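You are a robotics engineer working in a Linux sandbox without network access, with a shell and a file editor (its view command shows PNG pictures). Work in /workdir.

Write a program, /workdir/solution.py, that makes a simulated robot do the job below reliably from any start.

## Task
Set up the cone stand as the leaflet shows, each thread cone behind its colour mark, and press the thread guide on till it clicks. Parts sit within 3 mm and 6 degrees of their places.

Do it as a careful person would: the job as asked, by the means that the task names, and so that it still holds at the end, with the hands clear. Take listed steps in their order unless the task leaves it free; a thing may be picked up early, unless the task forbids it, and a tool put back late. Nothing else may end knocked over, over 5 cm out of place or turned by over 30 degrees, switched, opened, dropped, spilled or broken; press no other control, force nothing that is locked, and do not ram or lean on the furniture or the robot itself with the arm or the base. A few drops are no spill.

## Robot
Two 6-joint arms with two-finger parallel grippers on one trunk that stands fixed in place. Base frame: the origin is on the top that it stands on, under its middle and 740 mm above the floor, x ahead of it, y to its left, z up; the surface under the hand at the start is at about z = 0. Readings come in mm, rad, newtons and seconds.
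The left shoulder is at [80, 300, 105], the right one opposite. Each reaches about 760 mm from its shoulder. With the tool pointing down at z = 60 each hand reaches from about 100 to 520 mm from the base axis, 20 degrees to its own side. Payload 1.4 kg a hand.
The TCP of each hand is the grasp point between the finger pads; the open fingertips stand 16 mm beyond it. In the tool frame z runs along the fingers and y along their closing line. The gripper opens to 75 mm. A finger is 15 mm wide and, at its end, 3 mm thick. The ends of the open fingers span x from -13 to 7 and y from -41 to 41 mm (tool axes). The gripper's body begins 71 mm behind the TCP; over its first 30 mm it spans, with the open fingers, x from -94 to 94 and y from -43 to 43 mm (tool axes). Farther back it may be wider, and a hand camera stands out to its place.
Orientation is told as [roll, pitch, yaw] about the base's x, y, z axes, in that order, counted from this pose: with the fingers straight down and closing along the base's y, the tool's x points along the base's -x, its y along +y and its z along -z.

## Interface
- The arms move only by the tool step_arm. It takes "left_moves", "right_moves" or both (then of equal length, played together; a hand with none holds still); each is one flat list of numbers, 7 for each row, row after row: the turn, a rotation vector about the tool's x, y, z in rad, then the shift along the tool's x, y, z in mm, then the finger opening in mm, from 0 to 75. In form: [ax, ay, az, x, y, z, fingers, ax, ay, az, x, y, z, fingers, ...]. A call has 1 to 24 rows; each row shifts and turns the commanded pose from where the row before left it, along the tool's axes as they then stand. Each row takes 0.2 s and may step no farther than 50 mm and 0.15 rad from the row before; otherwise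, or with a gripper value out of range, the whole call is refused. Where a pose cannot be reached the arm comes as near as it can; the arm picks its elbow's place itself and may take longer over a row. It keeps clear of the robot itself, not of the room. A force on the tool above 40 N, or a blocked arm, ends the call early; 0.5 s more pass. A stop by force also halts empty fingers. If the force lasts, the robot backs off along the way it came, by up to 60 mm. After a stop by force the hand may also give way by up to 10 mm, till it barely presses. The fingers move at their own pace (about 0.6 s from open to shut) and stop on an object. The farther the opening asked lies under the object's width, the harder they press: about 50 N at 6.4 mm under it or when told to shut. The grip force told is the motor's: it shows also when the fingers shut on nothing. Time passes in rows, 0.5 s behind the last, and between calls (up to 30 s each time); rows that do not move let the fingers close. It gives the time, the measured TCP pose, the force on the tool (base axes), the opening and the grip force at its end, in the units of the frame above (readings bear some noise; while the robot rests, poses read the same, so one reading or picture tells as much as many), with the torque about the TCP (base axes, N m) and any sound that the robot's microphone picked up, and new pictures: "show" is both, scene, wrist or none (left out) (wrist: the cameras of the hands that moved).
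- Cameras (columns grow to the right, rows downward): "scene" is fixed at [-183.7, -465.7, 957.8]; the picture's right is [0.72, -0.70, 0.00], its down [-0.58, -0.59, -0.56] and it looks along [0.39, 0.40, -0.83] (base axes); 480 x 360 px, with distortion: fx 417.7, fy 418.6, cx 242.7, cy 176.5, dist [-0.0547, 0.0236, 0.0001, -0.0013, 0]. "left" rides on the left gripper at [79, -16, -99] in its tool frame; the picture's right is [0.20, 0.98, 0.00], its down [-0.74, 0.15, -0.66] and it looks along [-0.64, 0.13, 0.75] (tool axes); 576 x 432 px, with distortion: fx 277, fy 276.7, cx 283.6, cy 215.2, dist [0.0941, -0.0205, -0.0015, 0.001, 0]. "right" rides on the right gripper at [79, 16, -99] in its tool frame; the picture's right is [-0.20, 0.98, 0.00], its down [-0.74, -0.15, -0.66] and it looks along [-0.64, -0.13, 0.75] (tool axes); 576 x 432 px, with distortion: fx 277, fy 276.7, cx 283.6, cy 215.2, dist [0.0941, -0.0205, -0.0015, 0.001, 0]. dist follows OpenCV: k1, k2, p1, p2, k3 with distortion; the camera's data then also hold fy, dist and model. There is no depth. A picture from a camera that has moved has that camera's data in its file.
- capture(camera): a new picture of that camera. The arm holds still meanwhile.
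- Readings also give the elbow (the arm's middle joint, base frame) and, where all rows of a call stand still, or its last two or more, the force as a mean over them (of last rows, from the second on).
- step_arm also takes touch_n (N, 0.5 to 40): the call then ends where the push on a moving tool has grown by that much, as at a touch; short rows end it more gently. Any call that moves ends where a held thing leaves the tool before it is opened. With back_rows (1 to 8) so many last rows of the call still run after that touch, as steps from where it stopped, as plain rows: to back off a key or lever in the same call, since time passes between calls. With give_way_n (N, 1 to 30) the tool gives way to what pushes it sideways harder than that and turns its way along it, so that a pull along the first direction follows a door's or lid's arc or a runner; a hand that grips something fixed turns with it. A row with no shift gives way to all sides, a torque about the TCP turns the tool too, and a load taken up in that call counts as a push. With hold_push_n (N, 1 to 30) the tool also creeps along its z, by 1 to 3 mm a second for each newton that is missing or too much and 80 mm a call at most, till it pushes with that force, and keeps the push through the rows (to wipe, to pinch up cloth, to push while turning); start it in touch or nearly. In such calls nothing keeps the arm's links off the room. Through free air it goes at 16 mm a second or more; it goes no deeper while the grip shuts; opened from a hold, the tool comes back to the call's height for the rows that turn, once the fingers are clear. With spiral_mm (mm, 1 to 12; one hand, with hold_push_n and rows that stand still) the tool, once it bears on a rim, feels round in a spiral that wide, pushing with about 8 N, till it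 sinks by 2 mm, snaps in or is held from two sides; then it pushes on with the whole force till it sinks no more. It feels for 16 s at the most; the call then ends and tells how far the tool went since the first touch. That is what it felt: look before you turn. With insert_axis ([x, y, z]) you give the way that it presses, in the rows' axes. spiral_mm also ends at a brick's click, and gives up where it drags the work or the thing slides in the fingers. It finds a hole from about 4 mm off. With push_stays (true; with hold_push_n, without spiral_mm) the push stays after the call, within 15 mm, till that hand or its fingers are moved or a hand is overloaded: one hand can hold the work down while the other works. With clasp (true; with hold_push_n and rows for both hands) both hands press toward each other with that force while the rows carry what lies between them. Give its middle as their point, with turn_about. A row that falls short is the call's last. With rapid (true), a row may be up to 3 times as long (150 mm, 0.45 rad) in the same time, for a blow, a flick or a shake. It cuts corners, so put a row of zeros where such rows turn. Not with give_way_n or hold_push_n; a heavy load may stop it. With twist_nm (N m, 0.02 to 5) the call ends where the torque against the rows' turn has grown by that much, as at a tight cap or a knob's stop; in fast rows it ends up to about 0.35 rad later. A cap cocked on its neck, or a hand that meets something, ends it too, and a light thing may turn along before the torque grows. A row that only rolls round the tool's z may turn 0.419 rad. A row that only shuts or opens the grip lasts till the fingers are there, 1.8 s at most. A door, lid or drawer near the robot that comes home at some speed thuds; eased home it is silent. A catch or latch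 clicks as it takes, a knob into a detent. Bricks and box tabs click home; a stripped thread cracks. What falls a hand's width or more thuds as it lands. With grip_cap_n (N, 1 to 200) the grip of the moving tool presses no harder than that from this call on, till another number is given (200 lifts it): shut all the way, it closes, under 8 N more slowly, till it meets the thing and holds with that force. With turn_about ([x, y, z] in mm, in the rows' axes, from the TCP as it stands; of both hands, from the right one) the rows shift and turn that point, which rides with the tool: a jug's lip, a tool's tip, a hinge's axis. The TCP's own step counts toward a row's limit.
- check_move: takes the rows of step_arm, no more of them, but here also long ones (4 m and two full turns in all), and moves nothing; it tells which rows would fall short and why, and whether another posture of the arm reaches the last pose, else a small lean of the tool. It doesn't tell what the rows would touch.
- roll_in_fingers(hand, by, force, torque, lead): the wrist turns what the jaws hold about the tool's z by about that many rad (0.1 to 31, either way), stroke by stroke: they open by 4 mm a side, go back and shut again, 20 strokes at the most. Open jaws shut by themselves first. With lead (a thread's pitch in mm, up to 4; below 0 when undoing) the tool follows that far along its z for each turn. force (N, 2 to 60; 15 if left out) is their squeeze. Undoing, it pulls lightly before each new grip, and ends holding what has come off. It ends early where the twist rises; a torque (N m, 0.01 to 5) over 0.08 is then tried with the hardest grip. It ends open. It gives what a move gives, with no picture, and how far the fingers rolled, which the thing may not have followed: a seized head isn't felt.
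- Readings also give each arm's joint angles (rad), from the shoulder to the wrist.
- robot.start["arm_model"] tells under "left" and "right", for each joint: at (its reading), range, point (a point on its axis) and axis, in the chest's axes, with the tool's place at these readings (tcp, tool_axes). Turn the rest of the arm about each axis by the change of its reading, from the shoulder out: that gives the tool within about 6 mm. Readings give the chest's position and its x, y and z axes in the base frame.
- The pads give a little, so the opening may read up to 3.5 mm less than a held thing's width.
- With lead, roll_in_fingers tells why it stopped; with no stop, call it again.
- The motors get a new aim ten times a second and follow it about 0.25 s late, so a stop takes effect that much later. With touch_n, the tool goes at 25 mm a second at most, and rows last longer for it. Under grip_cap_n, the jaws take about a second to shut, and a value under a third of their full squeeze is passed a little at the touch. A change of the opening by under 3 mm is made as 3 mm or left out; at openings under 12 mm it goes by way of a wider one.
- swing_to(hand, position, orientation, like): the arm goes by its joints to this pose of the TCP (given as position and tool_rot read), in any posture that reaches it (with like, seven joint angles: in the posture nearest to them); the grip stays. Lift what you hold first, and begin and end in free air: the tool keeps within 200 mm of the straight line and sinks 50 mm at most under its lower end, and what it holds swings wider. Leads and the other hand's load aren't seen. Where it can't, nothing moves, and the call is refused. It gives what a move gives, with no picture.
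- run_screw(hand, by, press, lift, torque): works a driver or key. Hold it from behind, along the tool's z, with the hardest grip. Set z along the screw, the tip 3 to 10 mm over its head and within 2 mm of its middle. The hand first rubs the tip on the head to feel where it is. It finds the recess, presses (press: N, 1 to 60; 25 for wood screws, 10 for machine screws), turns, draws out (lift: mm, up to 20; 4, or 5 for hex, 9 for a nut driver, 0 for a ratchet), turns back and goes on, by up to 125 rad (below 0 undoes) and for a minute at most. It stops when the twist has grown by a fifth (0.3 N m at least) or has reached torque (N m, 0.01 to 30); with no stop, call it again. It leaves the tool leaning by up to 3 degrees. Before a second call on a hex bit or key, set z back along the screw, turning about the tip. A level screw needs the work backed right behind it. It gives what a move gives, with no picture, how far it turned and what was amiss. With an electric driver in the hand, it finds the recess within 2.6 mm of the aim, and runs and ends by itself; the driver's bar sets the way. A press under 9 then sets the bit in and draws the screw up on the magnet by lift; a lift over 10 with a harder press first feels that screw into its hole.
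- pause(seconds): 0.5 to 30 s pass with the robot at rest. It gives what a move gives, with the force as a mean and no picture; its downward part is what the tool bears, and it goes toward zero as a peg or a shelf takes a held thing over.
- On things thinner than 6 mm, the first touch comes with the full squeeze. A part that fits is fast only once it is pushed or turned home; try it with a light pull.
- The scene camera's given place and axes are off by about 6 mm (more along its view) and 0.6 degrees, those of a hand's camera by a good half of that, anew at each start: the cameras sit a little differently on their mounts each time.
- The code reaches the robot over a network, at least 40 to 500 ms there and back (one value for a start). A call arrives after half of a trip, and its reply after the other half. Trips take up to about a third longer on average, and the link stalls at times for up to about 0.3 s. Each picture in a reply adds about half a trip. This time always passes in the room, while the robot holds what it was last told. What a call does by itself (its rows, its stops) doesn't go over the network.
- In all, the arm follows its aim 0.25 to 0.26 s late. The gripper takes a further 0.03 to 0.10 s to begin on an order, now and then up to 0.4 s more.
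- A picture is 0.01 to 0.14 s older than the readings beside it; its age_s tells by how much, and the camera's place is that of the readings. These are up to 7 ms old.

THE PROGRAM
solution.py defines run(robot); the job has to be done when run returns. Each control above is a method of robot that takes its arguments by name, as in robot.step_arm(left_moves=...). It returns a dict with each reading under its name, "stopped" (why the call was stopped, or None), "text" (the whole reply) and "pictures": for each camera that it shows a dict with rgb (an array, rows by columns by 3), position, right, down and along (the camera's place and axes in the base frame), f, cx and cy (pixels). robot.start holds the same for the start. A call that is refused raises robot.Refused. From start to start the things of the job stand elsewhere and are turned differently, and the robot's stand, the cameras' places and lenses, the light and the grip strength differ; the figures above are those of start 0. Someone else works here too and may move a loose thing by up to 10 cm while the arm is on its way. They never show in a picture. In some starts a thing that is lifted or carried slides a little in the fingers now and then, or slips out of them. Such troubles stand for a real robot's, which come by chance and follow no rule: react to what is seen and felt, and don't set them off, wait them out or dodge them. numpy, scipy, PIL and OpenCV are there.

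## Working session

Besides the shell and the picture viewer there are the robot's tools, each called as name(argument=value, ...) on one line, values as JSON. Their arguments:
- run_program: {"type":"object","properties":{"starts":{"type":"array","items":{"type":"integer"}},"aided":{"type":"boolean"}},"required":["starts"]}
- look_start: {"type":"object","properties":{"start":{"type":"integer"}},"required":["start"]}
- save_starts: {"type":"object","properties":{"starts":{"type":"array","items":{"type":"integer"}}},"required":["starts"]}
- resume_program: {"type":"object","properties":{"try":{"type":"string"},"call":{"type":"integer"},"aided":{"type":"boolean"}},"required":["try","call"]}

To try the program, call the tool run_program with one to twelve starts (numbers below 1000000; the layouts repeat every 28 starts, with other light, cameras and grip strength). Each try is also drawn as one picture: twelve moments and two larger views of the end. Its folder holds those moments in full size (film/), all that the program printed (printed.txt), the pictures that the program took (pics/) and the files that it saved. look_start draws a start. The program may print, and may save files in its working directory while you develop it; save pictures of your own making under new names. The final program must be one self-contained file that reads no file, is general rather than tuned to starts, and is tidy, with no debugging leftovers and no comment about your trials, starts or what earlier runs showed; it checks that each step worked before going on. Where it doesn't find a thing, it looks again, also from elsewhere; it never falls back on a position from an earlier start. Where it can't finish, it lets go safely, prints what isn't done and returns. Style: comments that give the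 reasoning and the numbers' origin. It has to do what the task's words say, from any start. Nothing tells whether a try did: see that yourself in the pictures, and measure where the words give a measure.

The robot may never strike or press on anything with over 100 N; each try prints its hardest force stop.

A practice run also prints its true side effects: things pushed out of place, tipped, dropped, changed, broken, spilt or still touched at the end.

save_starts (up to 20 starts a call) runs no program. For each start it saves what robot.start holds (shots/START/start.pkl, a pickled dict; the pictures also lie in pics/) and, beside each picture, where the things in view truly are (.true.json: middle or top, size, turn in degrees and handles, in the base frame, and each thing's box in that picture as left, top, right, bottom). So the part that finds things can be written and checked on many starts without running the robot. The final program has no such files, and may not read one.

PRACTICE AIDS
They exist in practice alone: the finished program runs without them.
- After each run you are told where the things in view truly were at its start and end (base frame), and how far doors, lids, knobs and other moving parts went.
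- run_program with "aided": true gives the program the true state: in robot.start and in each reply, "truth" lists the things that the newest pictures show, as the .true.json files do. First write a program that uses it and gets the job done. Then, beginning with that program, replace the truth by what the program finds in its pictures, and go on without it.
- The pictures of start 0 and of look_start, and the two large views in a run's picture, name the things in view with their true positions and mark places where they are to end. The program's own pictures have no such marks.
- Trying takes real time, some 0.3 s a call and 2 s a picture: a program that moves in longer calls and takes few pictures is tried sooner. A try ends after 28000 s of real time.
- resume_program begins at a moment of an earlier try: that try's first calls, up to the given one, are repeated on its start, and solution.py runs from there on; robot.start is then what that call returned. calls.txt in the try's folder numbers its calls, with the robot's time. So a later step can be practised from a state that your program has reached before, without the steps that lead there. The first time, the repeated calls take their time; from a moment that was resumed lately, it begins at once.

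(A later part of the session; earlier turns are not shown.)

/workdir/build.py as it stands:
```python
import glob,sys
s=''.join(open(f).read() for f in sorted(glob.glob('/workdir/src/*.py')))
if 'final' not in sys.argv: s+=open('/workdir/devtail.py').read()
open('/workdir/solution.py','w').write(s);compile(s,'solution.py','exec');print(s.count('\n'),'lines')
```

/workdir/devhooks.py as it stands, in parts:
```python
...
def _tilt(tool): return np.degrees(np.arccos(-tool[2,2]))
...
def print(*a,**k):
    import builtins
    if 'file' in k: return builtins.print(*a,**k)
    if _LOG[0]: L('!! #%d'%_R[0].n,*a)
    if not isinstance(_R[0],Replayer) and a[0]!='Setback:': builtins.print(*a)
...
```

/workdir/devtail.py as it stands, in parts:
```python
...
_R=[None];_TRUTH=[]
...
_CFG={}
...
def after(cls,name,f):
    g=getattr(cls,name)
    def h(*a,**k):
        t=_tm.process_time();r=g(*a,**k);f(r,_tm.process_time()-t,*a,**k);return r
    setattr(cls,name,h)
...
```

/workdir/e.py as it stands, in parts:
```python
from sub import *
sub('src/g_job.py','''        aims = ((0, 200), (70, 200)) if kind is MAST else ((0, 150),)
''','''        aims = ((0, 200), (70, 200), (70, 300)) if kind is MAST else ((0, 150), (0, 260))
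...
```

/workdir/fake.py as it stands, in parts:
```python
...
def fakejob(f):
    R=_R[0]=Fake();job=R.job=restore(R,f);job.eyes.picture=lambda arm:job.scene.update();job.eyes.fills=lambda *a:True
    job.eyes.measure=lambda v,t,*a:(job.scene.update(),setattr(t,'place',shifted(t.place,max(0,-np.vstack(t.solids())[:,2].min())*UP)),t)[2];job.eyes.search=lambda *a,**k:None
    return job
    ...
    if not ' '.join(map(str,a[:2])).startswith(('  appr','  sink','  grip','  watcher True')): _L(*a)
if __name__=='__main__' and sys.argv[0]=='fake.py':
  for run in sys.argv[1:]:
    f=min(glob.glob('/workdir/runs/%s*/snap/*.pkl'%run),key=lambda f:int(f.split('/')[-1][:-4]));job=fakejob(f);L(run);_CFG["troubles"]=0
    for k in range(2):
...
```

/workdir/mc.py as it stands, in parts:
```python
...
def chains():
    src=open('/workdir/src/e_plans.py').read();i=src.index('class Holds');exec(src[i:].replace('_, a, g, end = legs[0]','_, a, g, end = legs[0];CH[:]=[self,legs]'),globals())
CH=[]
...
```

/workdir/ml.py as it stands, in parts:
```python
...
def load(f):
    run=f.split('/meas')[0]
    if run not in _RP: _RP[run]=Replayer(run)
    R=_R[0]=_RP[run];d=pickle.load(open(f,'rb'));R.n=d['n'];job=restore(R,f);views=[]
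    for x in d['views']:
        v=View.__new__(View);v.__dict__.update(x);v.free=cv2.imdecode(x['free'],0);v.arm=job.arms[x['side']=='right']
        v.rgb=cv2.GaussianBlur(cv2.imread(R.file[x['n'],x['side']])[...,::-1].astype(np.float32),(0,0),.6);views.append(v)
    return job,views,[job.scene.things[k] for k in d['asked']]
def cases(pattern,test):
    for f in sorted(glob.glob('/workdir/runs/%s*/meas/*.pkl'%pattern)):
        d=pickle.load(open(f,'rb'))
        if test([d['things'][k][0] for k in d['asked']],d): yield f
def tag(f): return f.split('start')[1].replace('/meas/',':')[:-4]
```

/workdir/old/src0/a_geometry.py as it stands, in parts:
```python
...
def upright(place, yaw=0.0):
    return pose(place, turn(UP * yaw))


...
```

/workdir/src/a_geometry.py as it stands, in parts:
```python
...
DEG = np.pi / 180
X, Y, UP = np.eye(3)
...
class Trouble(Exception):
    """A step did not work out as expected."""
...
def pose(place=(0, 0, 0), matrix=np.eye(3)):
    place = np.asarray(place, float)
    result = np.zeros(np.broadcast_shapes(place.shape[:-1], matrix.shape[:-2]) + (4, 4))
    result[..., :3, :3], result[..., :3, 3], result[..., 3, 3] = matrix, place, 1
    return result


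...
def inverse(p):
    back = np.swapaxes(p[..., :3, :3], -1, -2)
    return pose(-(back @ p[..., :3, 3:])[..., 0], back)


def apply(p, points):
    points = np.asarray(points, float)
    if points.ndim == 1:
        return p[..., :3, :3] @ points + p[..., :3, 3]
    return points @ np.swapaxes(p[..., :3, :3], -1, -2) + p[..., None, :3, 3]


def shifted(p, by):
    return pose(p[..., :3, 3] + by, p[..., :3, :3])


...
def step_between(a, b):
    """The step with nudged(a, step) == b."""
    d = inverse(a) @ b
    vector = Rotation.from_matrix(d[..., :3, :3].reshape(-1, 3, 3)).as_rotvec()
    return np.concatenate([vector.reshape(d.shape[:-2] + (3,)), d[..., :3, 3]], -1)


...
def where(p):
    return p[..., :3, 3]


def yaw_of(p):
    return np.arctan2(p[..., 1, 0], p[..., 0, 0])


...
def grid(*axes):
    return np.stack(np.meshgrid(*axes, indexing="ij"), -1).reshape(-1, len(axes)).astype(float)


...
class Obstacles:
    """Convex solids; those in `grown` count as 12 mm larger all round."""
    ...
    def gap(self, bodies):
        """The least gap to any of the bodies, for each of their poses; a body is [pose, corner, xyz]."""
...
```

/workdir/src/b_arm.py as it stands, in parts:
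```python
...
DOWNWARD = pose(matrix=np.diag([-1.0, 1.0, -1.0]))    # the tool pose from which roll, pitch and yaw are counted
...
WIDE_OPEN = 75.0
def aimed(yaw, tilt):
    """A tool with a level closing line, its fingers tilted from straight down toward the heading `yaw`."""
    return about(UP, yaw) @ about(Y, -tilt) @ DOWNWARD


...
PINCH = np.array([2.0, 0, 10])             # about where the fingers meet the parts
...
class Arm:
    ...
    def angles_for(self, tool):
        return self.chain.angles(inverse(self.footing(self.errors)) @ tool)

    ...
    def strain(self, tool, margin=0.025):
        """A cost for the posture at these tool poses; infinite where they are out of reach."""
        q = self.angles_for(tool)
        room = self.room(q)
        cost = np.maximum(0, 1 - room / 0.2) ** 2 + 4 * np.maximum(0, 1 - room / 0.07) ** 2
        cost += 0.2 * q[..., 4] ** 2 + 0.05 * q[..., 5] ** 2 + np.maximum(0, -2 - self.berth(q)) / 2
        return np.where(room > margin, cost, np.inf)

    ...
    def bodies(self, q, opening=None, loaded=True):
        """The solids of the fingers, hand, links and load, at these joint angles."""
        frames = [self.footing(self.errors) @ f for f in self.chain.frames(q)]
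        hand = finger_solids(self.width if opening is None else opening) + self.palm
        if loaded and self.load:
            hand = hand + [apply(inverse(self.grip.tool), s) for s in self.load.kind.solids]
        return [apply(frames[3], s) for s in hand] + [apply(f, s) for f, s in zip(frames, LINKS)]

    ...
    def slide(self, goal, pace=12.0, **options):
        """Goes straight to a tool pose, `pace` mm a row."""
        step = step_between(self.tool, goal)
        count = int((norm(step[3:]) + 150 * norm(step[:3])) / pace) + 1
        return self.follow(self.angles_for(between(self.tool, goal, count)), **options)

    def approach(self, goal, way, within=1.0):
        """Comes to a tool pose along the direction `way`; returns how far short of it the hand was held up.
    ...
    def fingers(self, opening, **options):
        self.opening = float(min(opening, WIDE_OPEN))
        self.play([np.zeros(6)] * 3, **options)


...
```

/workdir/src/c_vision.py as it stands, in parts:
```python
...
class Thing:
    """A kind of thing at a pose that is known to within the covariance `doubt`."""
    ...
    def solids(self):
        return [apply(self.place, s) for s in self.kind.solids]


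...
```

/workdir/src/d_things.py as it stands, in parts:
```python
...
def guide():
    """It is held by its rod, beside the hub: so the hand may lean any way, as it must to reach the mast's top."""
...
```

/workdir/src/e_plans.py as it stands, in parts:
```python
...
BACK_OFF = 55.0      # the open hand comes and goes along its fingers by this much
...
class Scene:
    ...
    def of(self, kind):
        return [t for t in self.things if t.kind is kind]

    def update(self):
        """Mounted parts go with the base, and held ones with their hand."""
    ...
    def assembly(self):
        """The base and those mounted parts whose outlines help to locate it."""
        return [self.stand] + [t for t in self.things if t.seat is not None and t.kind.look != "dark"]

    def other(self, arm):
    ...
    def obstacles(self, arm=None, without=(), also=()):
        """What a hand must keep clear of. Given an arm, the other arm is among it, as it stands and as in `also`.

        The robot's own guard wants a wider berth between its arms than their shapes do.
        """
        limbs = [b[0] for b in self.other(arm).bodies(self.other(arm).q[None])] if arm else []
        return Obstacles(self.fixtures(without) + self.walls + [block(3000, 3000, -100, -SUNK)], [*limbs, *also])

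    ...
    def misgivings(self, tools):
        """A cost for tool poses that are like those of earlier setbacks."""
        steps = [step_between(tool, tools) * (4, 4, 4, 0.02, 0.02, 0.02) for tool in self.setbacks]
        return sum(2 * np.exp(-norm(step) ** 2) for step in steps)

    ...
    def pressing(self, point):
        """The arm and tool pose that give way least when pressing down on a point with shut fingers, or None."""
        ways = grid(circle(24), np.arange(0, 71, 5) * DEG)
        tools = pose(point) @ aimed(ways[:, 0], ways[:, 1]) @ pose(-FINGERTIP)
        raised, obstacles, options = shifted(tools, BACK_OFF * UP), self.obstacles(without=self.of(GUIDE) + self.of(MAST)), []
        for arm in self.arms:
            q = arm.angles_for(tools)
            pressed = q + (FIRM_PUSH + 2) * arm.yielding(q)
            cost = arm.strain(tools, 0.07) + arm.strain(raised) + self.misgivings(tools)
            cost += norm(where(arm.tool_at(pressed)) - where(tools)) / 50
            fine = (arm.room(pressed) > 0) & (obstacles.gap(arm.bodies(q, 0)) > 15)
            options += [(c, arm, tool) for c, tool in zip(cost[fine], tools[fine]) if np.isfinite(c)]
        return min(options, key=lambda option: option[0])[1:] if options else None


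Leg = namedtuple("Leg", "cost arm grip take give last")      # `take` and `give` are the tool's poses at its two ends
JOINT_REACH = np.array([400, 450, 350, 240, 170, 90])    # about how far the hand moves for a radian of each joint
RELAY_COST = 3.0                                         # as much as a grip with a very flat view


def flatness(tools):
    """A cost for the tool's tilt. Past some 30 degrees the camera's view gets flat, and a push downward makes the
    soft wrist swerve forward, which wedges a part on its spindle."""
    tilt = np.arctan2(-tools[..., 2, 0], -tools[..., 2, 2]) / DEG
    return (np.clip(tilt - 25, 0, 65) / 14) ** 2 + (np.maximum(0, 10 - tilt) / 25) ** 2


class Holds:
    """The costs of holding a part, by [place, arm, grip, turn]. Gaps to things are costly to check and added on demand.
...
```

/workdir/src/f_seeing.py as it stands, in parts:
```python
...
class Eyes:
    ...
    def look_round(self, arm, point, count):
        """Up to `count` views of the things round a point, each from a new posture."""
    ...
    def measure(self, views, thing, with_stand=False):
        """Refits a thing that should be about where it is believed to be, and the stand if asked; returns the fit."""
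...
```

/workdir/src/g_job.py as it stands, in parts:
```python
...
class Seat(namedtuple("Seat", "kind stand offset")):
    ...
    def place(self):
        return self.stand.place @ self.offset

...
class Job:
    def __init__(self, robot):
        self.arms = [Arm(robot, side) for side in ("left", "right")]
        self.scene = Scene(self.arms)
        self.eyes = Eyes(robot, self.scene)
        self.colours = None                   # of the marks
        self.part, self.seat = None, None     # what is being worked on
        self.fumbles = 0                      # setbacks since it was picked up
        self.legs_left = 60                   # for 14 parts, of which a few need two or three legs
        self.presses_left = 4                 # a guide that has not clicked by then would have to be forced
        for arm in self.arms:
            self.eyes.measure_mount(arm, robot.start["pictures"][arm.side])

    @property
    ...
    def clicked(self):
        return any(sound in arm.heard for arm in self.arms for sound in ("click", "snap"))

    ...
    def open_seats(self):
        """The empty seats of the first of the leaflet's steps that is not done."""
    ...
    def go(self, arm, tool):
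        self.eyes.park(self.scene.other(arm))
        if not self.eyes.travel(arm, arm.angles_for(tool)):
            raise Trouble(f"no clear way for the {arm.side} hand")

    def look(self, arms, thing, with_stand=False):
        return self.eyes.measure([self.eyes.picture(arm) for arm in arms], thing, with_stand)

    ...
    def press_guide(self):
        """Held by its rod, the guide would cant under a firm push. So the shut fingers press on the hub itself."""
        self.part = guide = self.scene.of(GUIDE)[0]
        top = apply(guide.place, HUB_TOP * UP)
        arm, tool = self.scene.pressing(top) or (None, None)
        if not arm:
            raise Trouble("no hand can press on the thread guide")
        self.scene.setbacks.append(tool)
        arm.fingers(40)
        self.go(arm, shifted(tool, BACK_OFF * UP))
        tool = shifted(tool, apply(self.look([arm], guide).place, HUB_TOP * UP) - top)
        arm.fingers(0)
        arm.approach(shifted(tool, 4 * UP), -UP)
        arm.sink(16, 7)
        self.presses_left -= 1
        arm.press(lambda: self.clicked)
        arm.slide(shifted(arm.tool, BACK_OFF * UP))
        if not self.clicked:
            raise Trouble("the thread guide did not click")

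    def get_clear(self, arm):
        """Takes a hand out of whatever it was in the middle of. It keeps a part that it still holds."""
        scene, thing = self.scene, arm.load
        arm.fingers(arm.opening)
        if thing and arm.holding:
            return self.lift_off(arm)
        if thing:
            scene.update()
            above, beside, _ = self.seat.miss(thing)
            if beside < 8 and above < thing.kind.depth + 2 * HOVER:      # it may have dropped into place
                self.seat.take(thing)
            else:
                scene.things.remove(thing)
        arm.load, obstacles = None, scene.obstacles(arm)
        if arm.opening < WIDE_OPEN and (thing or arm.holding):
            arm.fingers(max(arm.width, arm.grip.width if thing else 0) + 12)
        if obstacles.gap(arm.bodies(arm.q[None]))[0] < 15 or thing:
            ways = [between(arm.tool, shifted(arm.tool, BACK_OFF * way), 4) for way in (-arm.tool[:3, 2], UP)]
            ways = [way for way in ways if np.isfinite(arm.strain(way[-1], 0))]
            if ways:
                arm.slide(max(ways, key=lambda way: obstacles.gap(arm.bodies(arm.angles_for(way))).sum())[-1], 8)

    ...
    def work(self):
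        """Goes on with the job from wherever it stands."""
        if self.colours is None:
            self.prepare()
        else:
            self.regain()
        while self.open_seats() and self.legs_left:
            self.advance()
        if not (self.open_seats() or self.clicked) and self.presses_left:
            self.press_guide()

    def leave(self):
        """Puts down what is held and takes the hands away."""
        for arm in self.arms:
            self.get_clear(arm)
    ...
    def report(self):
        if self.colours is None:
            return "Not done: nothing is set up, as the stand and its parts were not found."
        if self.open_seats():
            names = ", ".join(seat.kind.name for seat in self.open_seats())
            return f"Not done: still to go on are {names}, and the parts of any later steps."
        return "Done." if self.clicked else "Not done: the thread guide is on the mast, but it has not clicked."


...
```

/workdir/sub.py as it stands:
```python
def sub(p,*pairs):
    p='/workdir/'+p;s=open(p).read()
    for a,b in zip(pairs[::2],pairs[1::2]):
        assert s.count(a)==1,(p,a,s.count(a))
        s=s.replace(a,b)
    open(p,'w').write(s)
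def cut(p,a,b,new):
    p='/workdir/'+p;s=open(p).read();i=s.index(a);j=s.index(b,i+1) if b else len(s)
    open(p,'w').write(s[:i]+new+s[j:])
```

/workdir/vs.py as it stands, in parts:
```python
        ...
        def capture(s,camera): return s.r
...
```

```bash
cd /workdir && cat lib.py ml.py && cat > st1.py <<'E'
exec(open("/workdir/fake.py").read().replace("__name__=='__main__'","False"))
import itertools
runs=sorted(glob.glob('/workdir/runs/03[34]_start*'))+sorted(glob.glob('/workdir/runs/027_start*'))
for run in runs:
    f=max(glob.glob(run+'/snap/*.pkl'),key=lambda f:int(f.split('/')[-1][:-4]));job=fakejob(f);sc=job.scene;sc.update();g=sc.of(GUIDE)[0]
    out=[]
    for yaws in ((0,),(-15,15),(-30,30)):
        ways=grid(np.array([y+k for y in yaws for k in (0,180)])*DEG,np.arange(-30,81,5)*DEG)
        tools=g.place@pose(18*UP)@aimed(ways[:,0],ways[:,1])@pose(-PINCH)
        ob=sc.obstacles(without=[g]+sc.of(MAST));og=Obstacles(g.solids())
        s=''
        for arm in sc.arms:
            c=arm.strain(tools)+arm.strain(tools@pose(-BACK_OFF*UP));q=arm.angles_for(tools)
            ok=np.isfinite(c)&(ob.gap(arm.bodies(q,40))>15)&(og.gap(arm.bodies(q,40))>3)
            s+=' %s %2d'%(arm.side[0],ok.sum())+(' c%.1f t%.0f'%(c[ok].min(),ways[ok][c[ok].argmin(),1]/DEG) if ok.any() else '         ')
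        out.append(s)
    print(int(run.split('start')[1])%28,where(g.place).round(),' |'.join(out))
E
OMP_NUM_THREADS=1 python3 st1.py
```

```text
import glob,pickle,json,sys,time
for _f in sorted(glob.glob('/workdir/src/*.py')): exec(compile(open(_f).read(),_f,'exec'))
np.set_printoptions(suppress=True,precision=2,linewidth=180)
# loads saved measure calls
exec(open("/workdir/lib.py").read())
exec(open('/workdir/devtail.py').read())
_LOG[0]=sys.stdout;_CFG.update(nodump=1,dir='/workdir/v/ov')
_RP={}
def load(f):
    run=f.split('/meas')[0]
    if run not in _RP: _RP[run]=Replayer(run)
    R=_R[0]=_RP[run];d=pickle.load(open(f,'rb'));R.n=d['n'];job=restore(R,f);views=[]
    for x in d['views']:
        v=View.__new__(View);v.__dict__.update(x);v.free=cv2.imdecode(x['free'],0);v.arm=job.arms[x['side']=='right']
        v.rgb=cv2.GaussianBlur(cv2.imread(R.file[x['n'],x['side']])[...,::-1].astype(np.float32),(0,0),.6);views.append(v)
    return job,views,[job.scene.things[k] for k in d['asked']]
def cases(pattern,test):
    for f in sorted(glob.glob('/workdir/runs/%s*/meas/*.pkl'%pattern)):
        d=pickle.load(open(f,'rb'))
        if test([d['things'][k][0] for k in d['asked']],d): yield f
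def tag(f): return f.split('start')[1].replace('/meas/',':')[:-4]
!! #0 0 [178. -69. 191.]  l  2 c0.0 t35 r  2 c0.2 t35 | l 14 c0.0 t35 r 11 c0.0 t35 | l 12 c0.0 t35 r  8 c0.0 t35
!! #0 2 [ 286. -177.  191.]  l  0          r  0          | l  9 c0.0 t45 r  0          | l  6 c0.0 t45 r  6 c0.3 t45
!! #0 4 [ 274. -158.  191.]  l  0          r  0          | l  9 c0.0 t40 r  0          | l  6 c0.0 t40 r  7 c0.1 t40
!! #0 6 [ 242. -163.  191.]  l  0          r  0          | l  9 c0.0 t40 r  0          | l  7 c0.0 t40 r  6 c0.2 t45
!! #0 8 [ 269. -101.  191.]  l  1 c0.0 t35 r  0          | l 12 c0.0 t35 r  8 c0.5 t50 | l 10 c0.0 t35 r  7 c0.1 t40
!! #0 11 [ 242. -166.  191.]  l  0          r  0          | l  9 c0.0 t40 r  0          | l  7 c0.0 t40 r  5 c0.4 t45
!! #0 12 [ 307. -203.  191.]  l  0          r  0          | l  8 c0.0 t50 r  0          | l  4 c0.0 t50 r  6 c0.4 t50
!! #0 15 [ 279. -167.  191.]  l  0          r  0          | l  9 c0.1 t45 r  9 c0.3 t50 | l  5 c0.0 t40 r  7 c0.1 t40
!! #0 18 [ 257. -111.  191.]  l  1 c0.2 t35 r  0          | l 10 c0.0 t35 r 10 c0.2 t40 | l  8 c0.0 t35 r  8 c0.0 t35
!! #0 19 [ 303. -163.  191.]  l  0          r  0          | l  9 c0.0 t45 r  0          | l  6 c0.0 t45 r  6 c0.3 t50
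!! #0 20 [283. -90. 190.]  l  1 c0.5 t35 r  0          | l 10 c0.0 t35 r 10 c0.1 t35 | l  7 c0.0 t35 r  8 c0.0 t35
!! #0 23 [ 239. -197.  189.]  l  0          r  0          | l  9 c0.0 t45 r  0          | l  7 c0.0 t45 r  0         
!! #0 0 [176. -71. 191.]  l  2 c0.0 t35 r  2 c0.3 t35 | l 13 c0.0 t35 r 11 c0.0 t35 | l 12 c0.0 t35 r  8 c0.0 t35
!! #0 3 [ 274. -122.  191.]  l  1 c0.3 t35 r  0          | l 10 c0.0 t35 r  9 c0.4 t50 | l  9 c0.0 t35 r  7 c0.1 t40
!! #0 5 [279. -93. 192.]  l  1 c1.5 t35 r  1 c1.6 t35 | l 10 c0.0 t35 r 10 c0.1 t35 | l  7 c0.0 t35 r  8 c0.0 t35
!! #0 7 [ 279. -192.  192.]  l  0          r  0          | l  8 c0.0 t45 r  0          | l  4 c0.0 t45 r  7 c0.2 t45
!! #0 8 [ 269. -102.  192.]  l  1 c0.0 t35 r  0          | l 12 c0.0 t35 r  8 c0.5 t50 | l 10 c0.0 t35 r  7 c0.1 t40
!! #0 9 [ 273. -131.  192.]  l  0          r  0          | l 10 c0.0 t40 r  9 c0.2 t45 | l  7 c0.0 t35 r  7 c0.1 t35
!! #0 10 [ 299. -155.  190.]  l  0          r  0          | l  9 c0.0 t45 r  9 c0.2 t45 | l  5 c0.0 t40 r  7 c0.1 t35
!! #0 13 [ 225. -200.  190.]  l  0          r  0          | l  9 c0.0 t45 r  0          | l  6 c0.0 t45 r  0         
!! #0 22 [ 303. -178.  191.]  l  0          r  0          | l  8 c0.0 t45 r  0          | l  5 c0.0 t45 r  5 c0.6 t55
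!! #0 25 [286. -42. 191.]  l  0          r  2 c0.1 t35 | l  9 c0.1 t40 r 12 c0.0 t35 | l  7 c0.0 t35 r  8 c0.0 t35
!! #0 26 [ 285. -169.  191.]  l  0          r  0          | l  9 c0.0 t40 r  0          | l  6 c0.0 t40 r  6 c0.2 t45
!! #0 27 [ 275. -137.  191.]  l  0          r  0          | l  9 c0.0 t40 r 10 c0.2 t45 | l  6 c0.0 t40 r  7 c0.0 t35
!! #0 0 [178. -72. 190.]  l  2 c0.0 t35 r  2 c0.3 t35 | l 13 c0.0 t35 r 11 c0.0 t35 | l 12 c0.0 t35 r  8 c0.0 t35
!! #0 2 [ 284. -179.  191.]  l  0          r  0          | l  9 c0.0 t45 r  0          | l  6 c0.0 t45 r  6 c0.3 t50
!! #0 3 [ 275. -121.  191.]  l  1 c0.4 t35 r  0          | l 10 c0.0 t35 r  9 c0.3 t50 | l  9 c0.0 t35 r  7 c0.1 t35
!! #0 5 [280. -92. 191.]  l  1 c1.6 t35 r  1 c1.2 t35 | l 10 c0.0 t35 r 10 c0.1 t35 | l  7 c0.0 t35 r  8 c0.0 t35
!! #0 6 [ 242. -162.  192.]  l  0          r  0          | l  9 c0.0 t40 r  0          | l  7 c0.0 t40 r  6 c0.1 t45
!! #0 7 [ 279. -194.  190.]  l  0          r  0          | l  8 c0.0 t45 r  0          | l  4 c0.0 t45 r  7 c0.2 t45
!! #0 9 [ 272. -130.  192.]  l  0          r  0          | l 10 c0.0 t40 r  9 c0.2 t45 | l  7 c0.0 t35 r  7 c0.0 t35
!! #0 10 [ 298. -154.  191.]  l  0          r  0          | l  9 c0.1 t45 r  9 c0.3 t45 | l  5 c0.0 t40 r  7 c0.1 t35
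!! #0 11 [ 242. -166.  191.]  l  0          r  0          | l  9 c0.0 t40 r  0          | l  7 c0.0 t40 r  5 c0.4 t45
!! #0 12 [ 305. -203.  191.]  l  0          r  0          | l  8 c0.0 t50 r  0          | l  4 c0.0 t50 r  6 c0.4 t50
!! #0 13 [ 227. -204.  191.]  l  0          r  0          | l  9 c0.0 t45 r  0          | l  5 c0.0 t45 r  0         
```

```bash
cd /workdir && cat > e1.py <<'E'
exec(open('sub.py').read())
sub('src/e_plans.py','''        """The base and those mounted parts whose outlines help to locate it."""
        return [self.stand] + [t for t in self.things if t.seat is not None and t.kind.look != "dark"]
''','''        """The base and those mounted parts whose outlines help to locate it. Under the guide, the mast may lean."""
        mounted = [t for t in self.things if t.seat is not None]
        topped = any(t.kind is GUIDE for t in mounted)
        return [self.stand] + [t for t in mounted if t.kind.look != "dark" and not (topped and t.kind is MAST)]
''','''        return min(options, key=lambda option: option[0])[1:] if options else None
''','''        return min(options, key=lambda option: option[0])[1:] if options else None

    def flanking(self, guide):
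        """The best arm and tool pose with the open fingers before and behind the guide's hub, or None.

        The hand points nearly along the rod, but not quite, as its camera needs room beside that.
        """
        ways = grid(np.add.outer((0, 180), (-25, -15, 15, 25)).ravel() * DEG, np.arange(30, 71, 5) * DEG)
        tools = guide.place @ pose(HUB_TOP / 2 * UP) @ aimed(ways[:, 0], ways[:, 1])
        stops, obstacles, options = (tools, tools @ pose(-BACK_OFF * UP)), self.obstacles(), []
        for arm in self.arms:
            gap = np.min([obstacles.gap(arm.bodies(arm.angles_for(stop), WIDE_OPEN)) for stop in stops], 0)
            cost = sum(arm.strain(stop) for stop in stops) + self.misgivings(tools) + np.abs(np.sin(ways[:, 0])) - gap.clip(0, 20) / 20
            options += [(c, arm, tool) for c, tool in zip(cost[gap > 8], tools[gap > 8]) if np.isfinite(c)]
        return min(options, key=lambda option: option[0])[1:] if options else None
''')
sub('src/g_job.py','''        self.presses_left = 4                 # a guide that has not clicked by then would have to be forced
''','''        self.presses_left = 4                 # a guide that has not clicked by then would have to be forced
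        self.checks_left = 4                  # of the finished stand
        self.upright = False
''','''    def get_clear(self, arm):
''','''    def check_upright(self):
        """The mast has a degree of play in its socket. After the press it may stay there, with the guide 4 mm off."""
        self.part = guide = self.scene.of(GUIDE)[0]
        self.checks_left -= 1
        views = [view for arm in self.arms for view in self.eyes.look_round(arm, where(guide.place) - 60 * UP, 1)]
        if not views:
            raise Trouble("no camera can be brought to see the thread guide")
        found = self.eyes.measure(views, guide, True)
        lean = step_between(guide.place, found.place)[4]      # on its wide side, the mast's foot always rights it
        self.upright = abs(lean) < 2
        if self.checks_left and not self.upright:
            self.straighten(guide, lean * guide.place[:3, 1])

    def straighten(self, guide, lean):
        """The fingers close loosely round the place where the hub belongs; from that near, the mast rights itself."""
        arm, tool = self.scene.flanking(guide) or (None, None)
        if not arm:
            raise Trouble("no hand can set the mast upright")
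        self.scene.setbacks.append(tool)
        hub, middle = apply(inverse(tool) @ guide.place, GUIDE.solids[0]), where(tool)
        arm.fingers(WIDE_OPEN)
        self.go(arm, tool @ pose(-BACK_OFF * UP))
        tool = shifted(tool, apply(self.look([arm], guide).place, HUB_TOP / 2 * UP) - lean - middle)
        if arm.approach(tool, tool[:3, 2]) < 5:
            arm.fingers(np.ptp(hub[:, 1]) + 1.5)
            arm.fingers(WIDE_OPEN)
        arm.slide(arm.tool @ pose(-BACK_OFF * UP), 8)

    def get_clear(self, arm):
''','''            self.press_guide()

''','''            self.press_guide()
        while self.clicked and not (self.open_seats() or self.upright) and self.checks_left:
            self.check_upright()

''','''        return "Done." if self.clicked else "Not done: the thread guide is on the mast, but it has not clicked."
''','''        if not self.clicked:
            return "Not done: the thread guide is on the mast, but it has not clicked."
        return "Done." if self.upright else "Not done: all parts are on, but the mast was not seen to stand upright."
''')
E
python3 e1.py; cat > st2.py <<'E'
exec(open('ml.py').read())
_L=L
def L(*a): _L(*[str(x) for x in a][-2:])
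for run in sorted(glob.glob('/workdir/runs/03[34]_start*')):
    fs=list(cases(run.split('/')[-1],lambda n,d:n==['base','thread guide']))
    job,views,th=load(fs[-1]);_L(tag(fs[-1]));job.eyes.measure(views,th[-1],True)
E
OMP_NUM_THREADS=1 python3 st2.py | paste - -; sed -n 60,167p src/a_geometry.py
```

```text
224:869	rel [  0.    0.5 190.7] [0. 2.] 
226:610	rel [  0.1  -0.4 190.8] [-0.   1.3] 
228:600	rel [  0.6   0.  190.8] [-0.2  1. ] 
230:594	rel [  0.1  -0.3 190.6] [ 0.8 -0.5] 
232:676	rel [  4.2  -2.7 209.4] [ 0.4 23.9]  FAIL SLIPFIT
    return pose(p[..., :3, 3] + by, p[..., :3, :3])


def nudged(p, step):
    """The pose moved by step = (turn, shift), both along its own axes."""
    return p @ pose(step[..., 3:], turn(step[..., :3]))


def step_between(a, b):
    """The step with nudged(a, step) == b."""
    d = inverse(a) @ b
    vector = Rotation.from_matrix(d[..., :3, :3].reshape(-1, 3, 3)).as_rotvec()
    return np.concatenate([vector.reshape(d.shape[:-2] + (3,)), d[..., :3, 3]], -1)


def between(a, b, count):
    """`count` poses on the straight way from a to b, the last being b."""
    return nudged(a, np.outer(np.arange(1, count + 1) / count, step_between(a, b)))


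def where(p):
    return p[..., :3, 3]


def yaw_of(p):
    return np.arctan2(p[..., 1, 0], p[..., 0, 0])


def lean_of(p):
    return np.arccos(np.clip(p[..., 2, 2], -1, 1))


def norm(v):
    return np.sqrt((v * v).sum(-1))


def unit(v):
    return v / np.maximum(norm(v), 1e-9)[..., None]


def spread(degrees, mm):
    """Covariance of a step, from the standard deviations of its turn and shift."""
    return np.diag(np.r_[np.ones(3) * degrees * DEG, np.ones(3) * mm] ** 2)


def carried(offset):
    """Turns a step of a pose p into the same motion as a step of p @ offset."""
    back = offset[:3, :3].T
    return np.block([[back, np.zeros((3, 3))], [back @ np.cross(np.eye(3), offset[:3, 3]).T, back]])


def circle(count):
    return np.arange(count) * 2 * np.pi / count


def grid(*axes):
    return np.stack(np.meshgrid(*axes, indexing="ij"), -1).reshape(-1, len(axes)).astype(float)


# ---------------------------------------------------------------- convex solids (as sets of corner points)

def block(width, depth, *heights):
    return grid((-width / 2, width / 2), (-depth / 2, depth / 2), heights)


def lathe(*profile, count=32):
    """Rings about z; the profile lists (radius, height)."""
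    a = circle(count)
    return np.vstack([np.c_[r * np.cos(a), r * np.sin(a), np.full(count, z)] for r, z in profile])


def rounded(width, depth, radius, *heights):
    ring = apply(about(UP, np.pi / 32), lathe(*[(radius, z) for z in heights]))
    ring[:, :2] += np.sign(ring[:, :2]) * (width / 2 - radius, depth / 2 - radius)
    return ring


def along_x(points):
    return points[:, [2, 0, 1]]


# The widest gap between two convex solids along any direction is a lower bound of their distance. These directions
# (the six axes first) are some 10 degrees apart, which gives away a few mm at most.
COMPASS = np.vstack([np.eye(3), -np.eye(3)] + [lathe((np.cos(e), np.sin(e)), count=int(48 * np.cos(e)))
                                               for e in np.arange(-80, 81, 10) * DEG]).astype(np.float32)
FAR = 45.0     # gaps wider than this are all alike


class Obstacles:
    """Convex solids; those in `grown` count as 12 mm larger all round."""

    def __init__(self, solids, grown=()):
        self.extent = np.array([(s @ COMPASS.T).max(0) for s in (*solids, *grown)], np.float32)
        self.extent[len(solids):] += 12

    def gap(self, bodies):
        """The least gap to any of the bodies, for each of their poses; a body is [pose, corner, xyz]."""
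        least = np.full(len(bodies[0]), FAR, np.float32)
        for body in bodies:
            body = body.astype(np.float32)
            rough = (np.c_[body.min(1), -body.max(1)][:, None] - self.extent[:, :6]).max(2)
            n, m = np.nonzero(rough < least[:, None])
            rows, index = np.unique(n, return_inverse=True)
            near = np.full((len(rows), len(COMPASS)), np.inf, np.float32)
            for corner in body[rows].swapaxes(0, 1):
                np.minimum(near, corner @ COMPASS.T, out=near)
            np.minimum.at(least, n, (near[index] - self.extent[m]).max(1))
        return leastTraceback (most recent call last):
  File "/workdir/st2.py", line 6, in <module>
    job,views,th=load(fs[-1]);_L(tag(fs[-1]));job.eyes.measure(views,th[-1],True)
                                              ~~~~~~~~~~~~~~~~^^^^^^^^^^^^^^^^^^^
  File "<string>", line 99, in measure2
  File "<string>", line 16, in measure
  File "/workdir/src/f_seeing.py", line 402, in measure
    raise Trouble(f"the {thing.kind.name} is not where it was")
Trouble: the thread guide is not where it was
```

```bash
cd /workdir && cat > e2.py <<'E'
exec(open('sub.py').read())
sub('src/g_job.py','''        lean = step_between(guide.place, found.place)[4]      # on its wide side, the mast's foot always rights it
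''','''        lean = apply(inverse(guide.place) @ found.place, HUB_TOP / 2 * UP)[1]      # along the base, its wide foot rights it
''')
E
python3 e2.py; sed -i 's/fs=list(cases(\(.*\)))$/fs=sorted(cases(\1),key=lambda f:int(f.split("\/")[-1][:-4]))/' st2.py; cat st2.py | tail -3; OMP_NUM_THREADS=1 python3 st2.py | paste - -
cat >> devhooks.py <<'E'
def _lean_truth(tag):
    if not _CFG.get('lean'): return
    _R[0].capture(camera='scene');d={x['name']:x for x in _TRUTH}
    if 'thread guide' in d and 'cone stand base' in d:
        b=d['cone stand base'];a=np.radians(b['yaw']);o=np.subtract(d['thread guide']['centre'],b['centre']);L('  TRUTH',tag,'y %.1f'%(-o[0]*np.sin(a)+o[1]*np.cos(a)),'z',d['thread guide']['centre'][2],'yaw',d['thread guide']['yaw'],'base',b['centre'],b['yaw'])
    else: L('  TRUTH',tag,'unseen',list(d))
_check=Job.check_upright
def check_upright(self):
    _lean_truth('before');_check(self);L('  check #%d'%_R[0].n,'upright',self.upright,'left',self.checks_left)
    if self.upright and _CFG.get('lean'):
        _CFG['lean'],k=_CFG['lean'][1:] or [0],_CFG['lean'][0]
        if k:
            g=self.scene.of(GUIDE)[0];L('== LEAN IT',k);self.straighten(g,-k*g.place[:3,1]);self.scene.setbacks.clear();self.upright=False;self.checks_left=4
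Job.check_upright=check_upright
after(Scene,'flanking',lambda r,t,self,g:L('  flank',r and (r[0].side,'tilt %.0f'%_tilt(r[1]),'yaw %.0f'%(yaw_of(inverse(g.place)@r[1]@DOWNWARD)/DEG))))
E
cat > st3.py <<'E'
exec(open("/workdir/fake.py").read().replace("__name__=='__main__'","False"))
runs=sorted(glob.glob('/workdir/runs/03[34]_start*'))+sorted(glob.glob('/workdir/runs/02[57]_start*'))
seen=set()
for run in runs:
    lay=int(run.split('start')[1])%28
    if lay in seen: continue
    f=max(glob.glob(run+'/snap/*.pkl'),key=lambda f:int(f.split('/')[-1][:-4]));job=fakejob(f);sc=job.scene;sc.update();g=sc.of(GUIDE)[0]
    if g.seat is None: continue
    seen.add(lay);L(lay);job.arms[0].heard='snap'
    job.eyes.picture=lambda arm:type('V',(),dict(blot=lambda *a:None,free=None))()
    job.eyes.measure=lambda v,t,*a:(job.scene.update(),L('views',len(v)) if a else 0,Thing(t.kind,t.place@pose(4*Y)))[2];job.checks_left=2
    try: job.work()
    except Trouble as e: L('!!',e)
E
OMP_NUM_THREADS=1 python3 st3.py | tr '\n' ' ' | sed 's/left 0/\n/g'
```

```text
for run in sorted(glob.glob('/workdir/runs/03[34]_start*')):
    fs=sorted(cases(run.split('/')[-1],lambda n,d:n==['base','thread guide']),key=lambda f:int(f.split("/")[-1][:-4]))
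    job,views,th=load(fs[-1]);_L(tag(fs[-1]));job.eyes.measure(views,th[-1],True)
224:869	rel [  0.    0.5 190.7] [0. 2.] 
226:610	rel [  0.1  -0.4 190.8] [-0.   1.3] 
228:600	rel [  0.6   0.  190.8] [-0.2  1. ] 
230:594	rel [  0.1  -0.3 190.6] [ 0.8 -0.5] 
232:1253	rel [  0.6   0.1 190.5] [ 0.4 -0.8] 
235:618	rel [ -0.   -0.1 190.6] [ 0.7 -0.7] 
236:648	rel [ -0.1  -0.2 191.2] [0.5 2.6] 
239:602	rel [  0.8  -0.1 190.8] [-0.1  3.2] 
242:585	rel [  1.2  -1.4 190.5] [-0.4 -0.2] 
243:617	rel [  0.9  -0.3 190.8] [-0.   2.9] 
244:569	rel [  1.4  -1.5 191.3] [1.  1.7] 
247:729	rel [ -1.1   0.3 191.4] [0.6 0.3] 
252:603	rel [ -0.2   0.1 190.5] [0.5 0.1] 
255:624	rel [  0.7   0.1 191.4] [-0.3  2.2] 
257:564	rel [  0.2   0.1 191.1] [1.  1.2] 
259:588	rel [ -0.4   0.2 190.8] [0. 3.] 
260:589	rel [  0.3  -0.8 190.5] [-0.2  1. ] 
261:617	rel [  0.4   0.  190.7] [-0.1  2. ] 
262:600	rel [ -1.4   1.1 191.4] [-0.7 -0.5] 
265:650	rel [ -0.4  -0.6 190.5] [ 0.3 -0.6] 
274:578	rel [  0.   -0.6 191.2] [-0.1  2.6] 
277:559	rel [  0.    0.2 190.7] [-0.1  0.6] 
278:564	rel [  1.4   0.5 190.7] [0.1 1.8] 
279:574	rel [  1.5  -0.5 190.6] [0.2 0.6] 
0 views 2   flank ('right', 'tilt 30', 'yaw 165') views 1   check #19 upright False left 1 views 2   check #27 upright False 
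 2 views 2   flank ('left', 'tilt 40', 'yaw 25') views 1   check #23 upright False left 1 views 2   check #29 upright False 
 4 views 2   flank ('left', 'tilt 40', 'yaw 15') views 1   check #22 upright False left 1 views 2   check #28 upright False 
 6 views 2   flank ('left', 'tilt 40', 'yaw 15') views 1   check #25 upright False left 1 views 2   check #30 upright False 
 8 views 2   flank ('left', 'tilt 35', 'yaw 15') views 1   check #24 upright False left 1 views 2   check #29 upright False 
 11 views 2   flank ('left', 'tilt 40', 'yaw 15') views 1   check #24 upright False left 1 views 2   check #29 upright False 
 12 Traceback (most recent call last):
  File "/workdir/st3.py", line 12, in <module>
    try: job.work()
         ~~~~~~~~^^
  File "/workdir/src/g_job.py", line 352, in work
    self.regain()
    ~~~~~~~~~~~^^
  File "<string>", line 71, in regain
Enough
```

```bash
cd /workdir && sed -i "s/seen.add(lay);/seen.add(lay);_CFG['troubles']=0;/" st3.py && OMP_NUM_THREADS=1 python3 st3.py | tr '\n' ' ' | sed 's/left 0/\n/g' | sed 's/check.*False left 1//' ; echo '{"draw":1,"most":12,"secs":4800,"lean":[4.5,-4.5,4.5,0]}' > devcfg.json; python3 build.py
```

```text
0 views 2   flank ('right', 'tilt 30', 'yaw 165') views 1    views 2   check #27 upright False 
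 2 views 2   flank ('left', 'tilt 40', 'yaw 25') views 1    views 2   check #29 upright False 
 4 views 2   flank ('left', 'tilt 40', 'yaw 15') views 1    views 2   check #28 upright False 
 6 views 2   flank ('left', 'tilt 40', 'yaw 15') views 1    views 2   check #30 upright False 
 8 views 2   flank ('left', 'tilt 35', 'yaw 15') views 1    views 2   check #29 upright False 
 11 views 2   flank ('left', 'tilt 40', 'yaw 15') views 1    views 2   check #29 upright False 
 12 views 2   flank ('left', 'tilt 50', 'yaw 15') views 1    views 2   check #29 upright False 
 15 views 2   flank ('left', 'tilt 40', 'yaw 15') views 1    views 2   check #29 upright False 
 18 views 2   flank ('left', 'tilt 35', 'yaw 15') views 1    views 2   check #28 upright False 
 19 views 2   flank ('left', 'tilt 40', 'yaw 15') views 1    views 2   check #28 upright False 
 20 views 2   flank ('left', 'tilt 35', 'yaw 15') views 1    views 2   check #27 upright False 
 23 views 2   flank ('left', 'tilt 40', 'yaw 15') views 1    views 2   check #30 upright False 
 3 views 2   flank ('left', 'tilt 35', 'yaw 15') views 1    views 2   check #29 upright False 
 5 views 2   flank ('left', 'tilt 35', 'yaw 15') views 1    views 2   check #28 upright False 
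 7 views 2   flank ('left', 'tilt 45', 'yaw 15') views 1    views 2   check #29 upright False 
 9 views 2   flank ('left', 'tilt 35', 'yaw 15') views 1    views 2   check #29 upright False 
 10 views 2   flank ('left', 'tilt 40', 'yaw -165') views 1    views 2   check #29 upright False 
 13 views 2   flank ('left', 'tilt 40', 'yaw 15') views 1    views 2   check #30 upright False 
 22 views 2   flank ('left', 'tilt 45', 'yaw 15') views 1    views 2   check #29 upright False 
 25 views 2   flank ('right', 'tilt 30', 'yaw 165') views 1    views 2   check #27 upright False 
 26 views 2   flank ('left', 'tilt 40', 'yaw 15') views 1    views 2   check #29 upright False 
 27 views 2   flank ('left', 'tilt 40', 'yaw 15') views 1    views 2   check #28 upright False 
 14 views 2   flank ('left', 'tilt 40', 'yaw 15') views 1    views 2   check #28 upright False 
 16 views 2   flank ('left', 'tilt 40', 'yaw 15') views 1    views 2   check #29 upright False 
 17 views 2   flank ('left', 'tilt 40', 'yaw 15') views 1    views 2   check #29 upright False 
 21 views 2   flank ('left', 'tilt 50', 'yaw 15') views 1    views 2   check #27 upright False 
 24 views 2   flank ('left', 'tilt 35', 'yaw 15') views 1    views 2   check #28 upright False 
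 2204 lines
```

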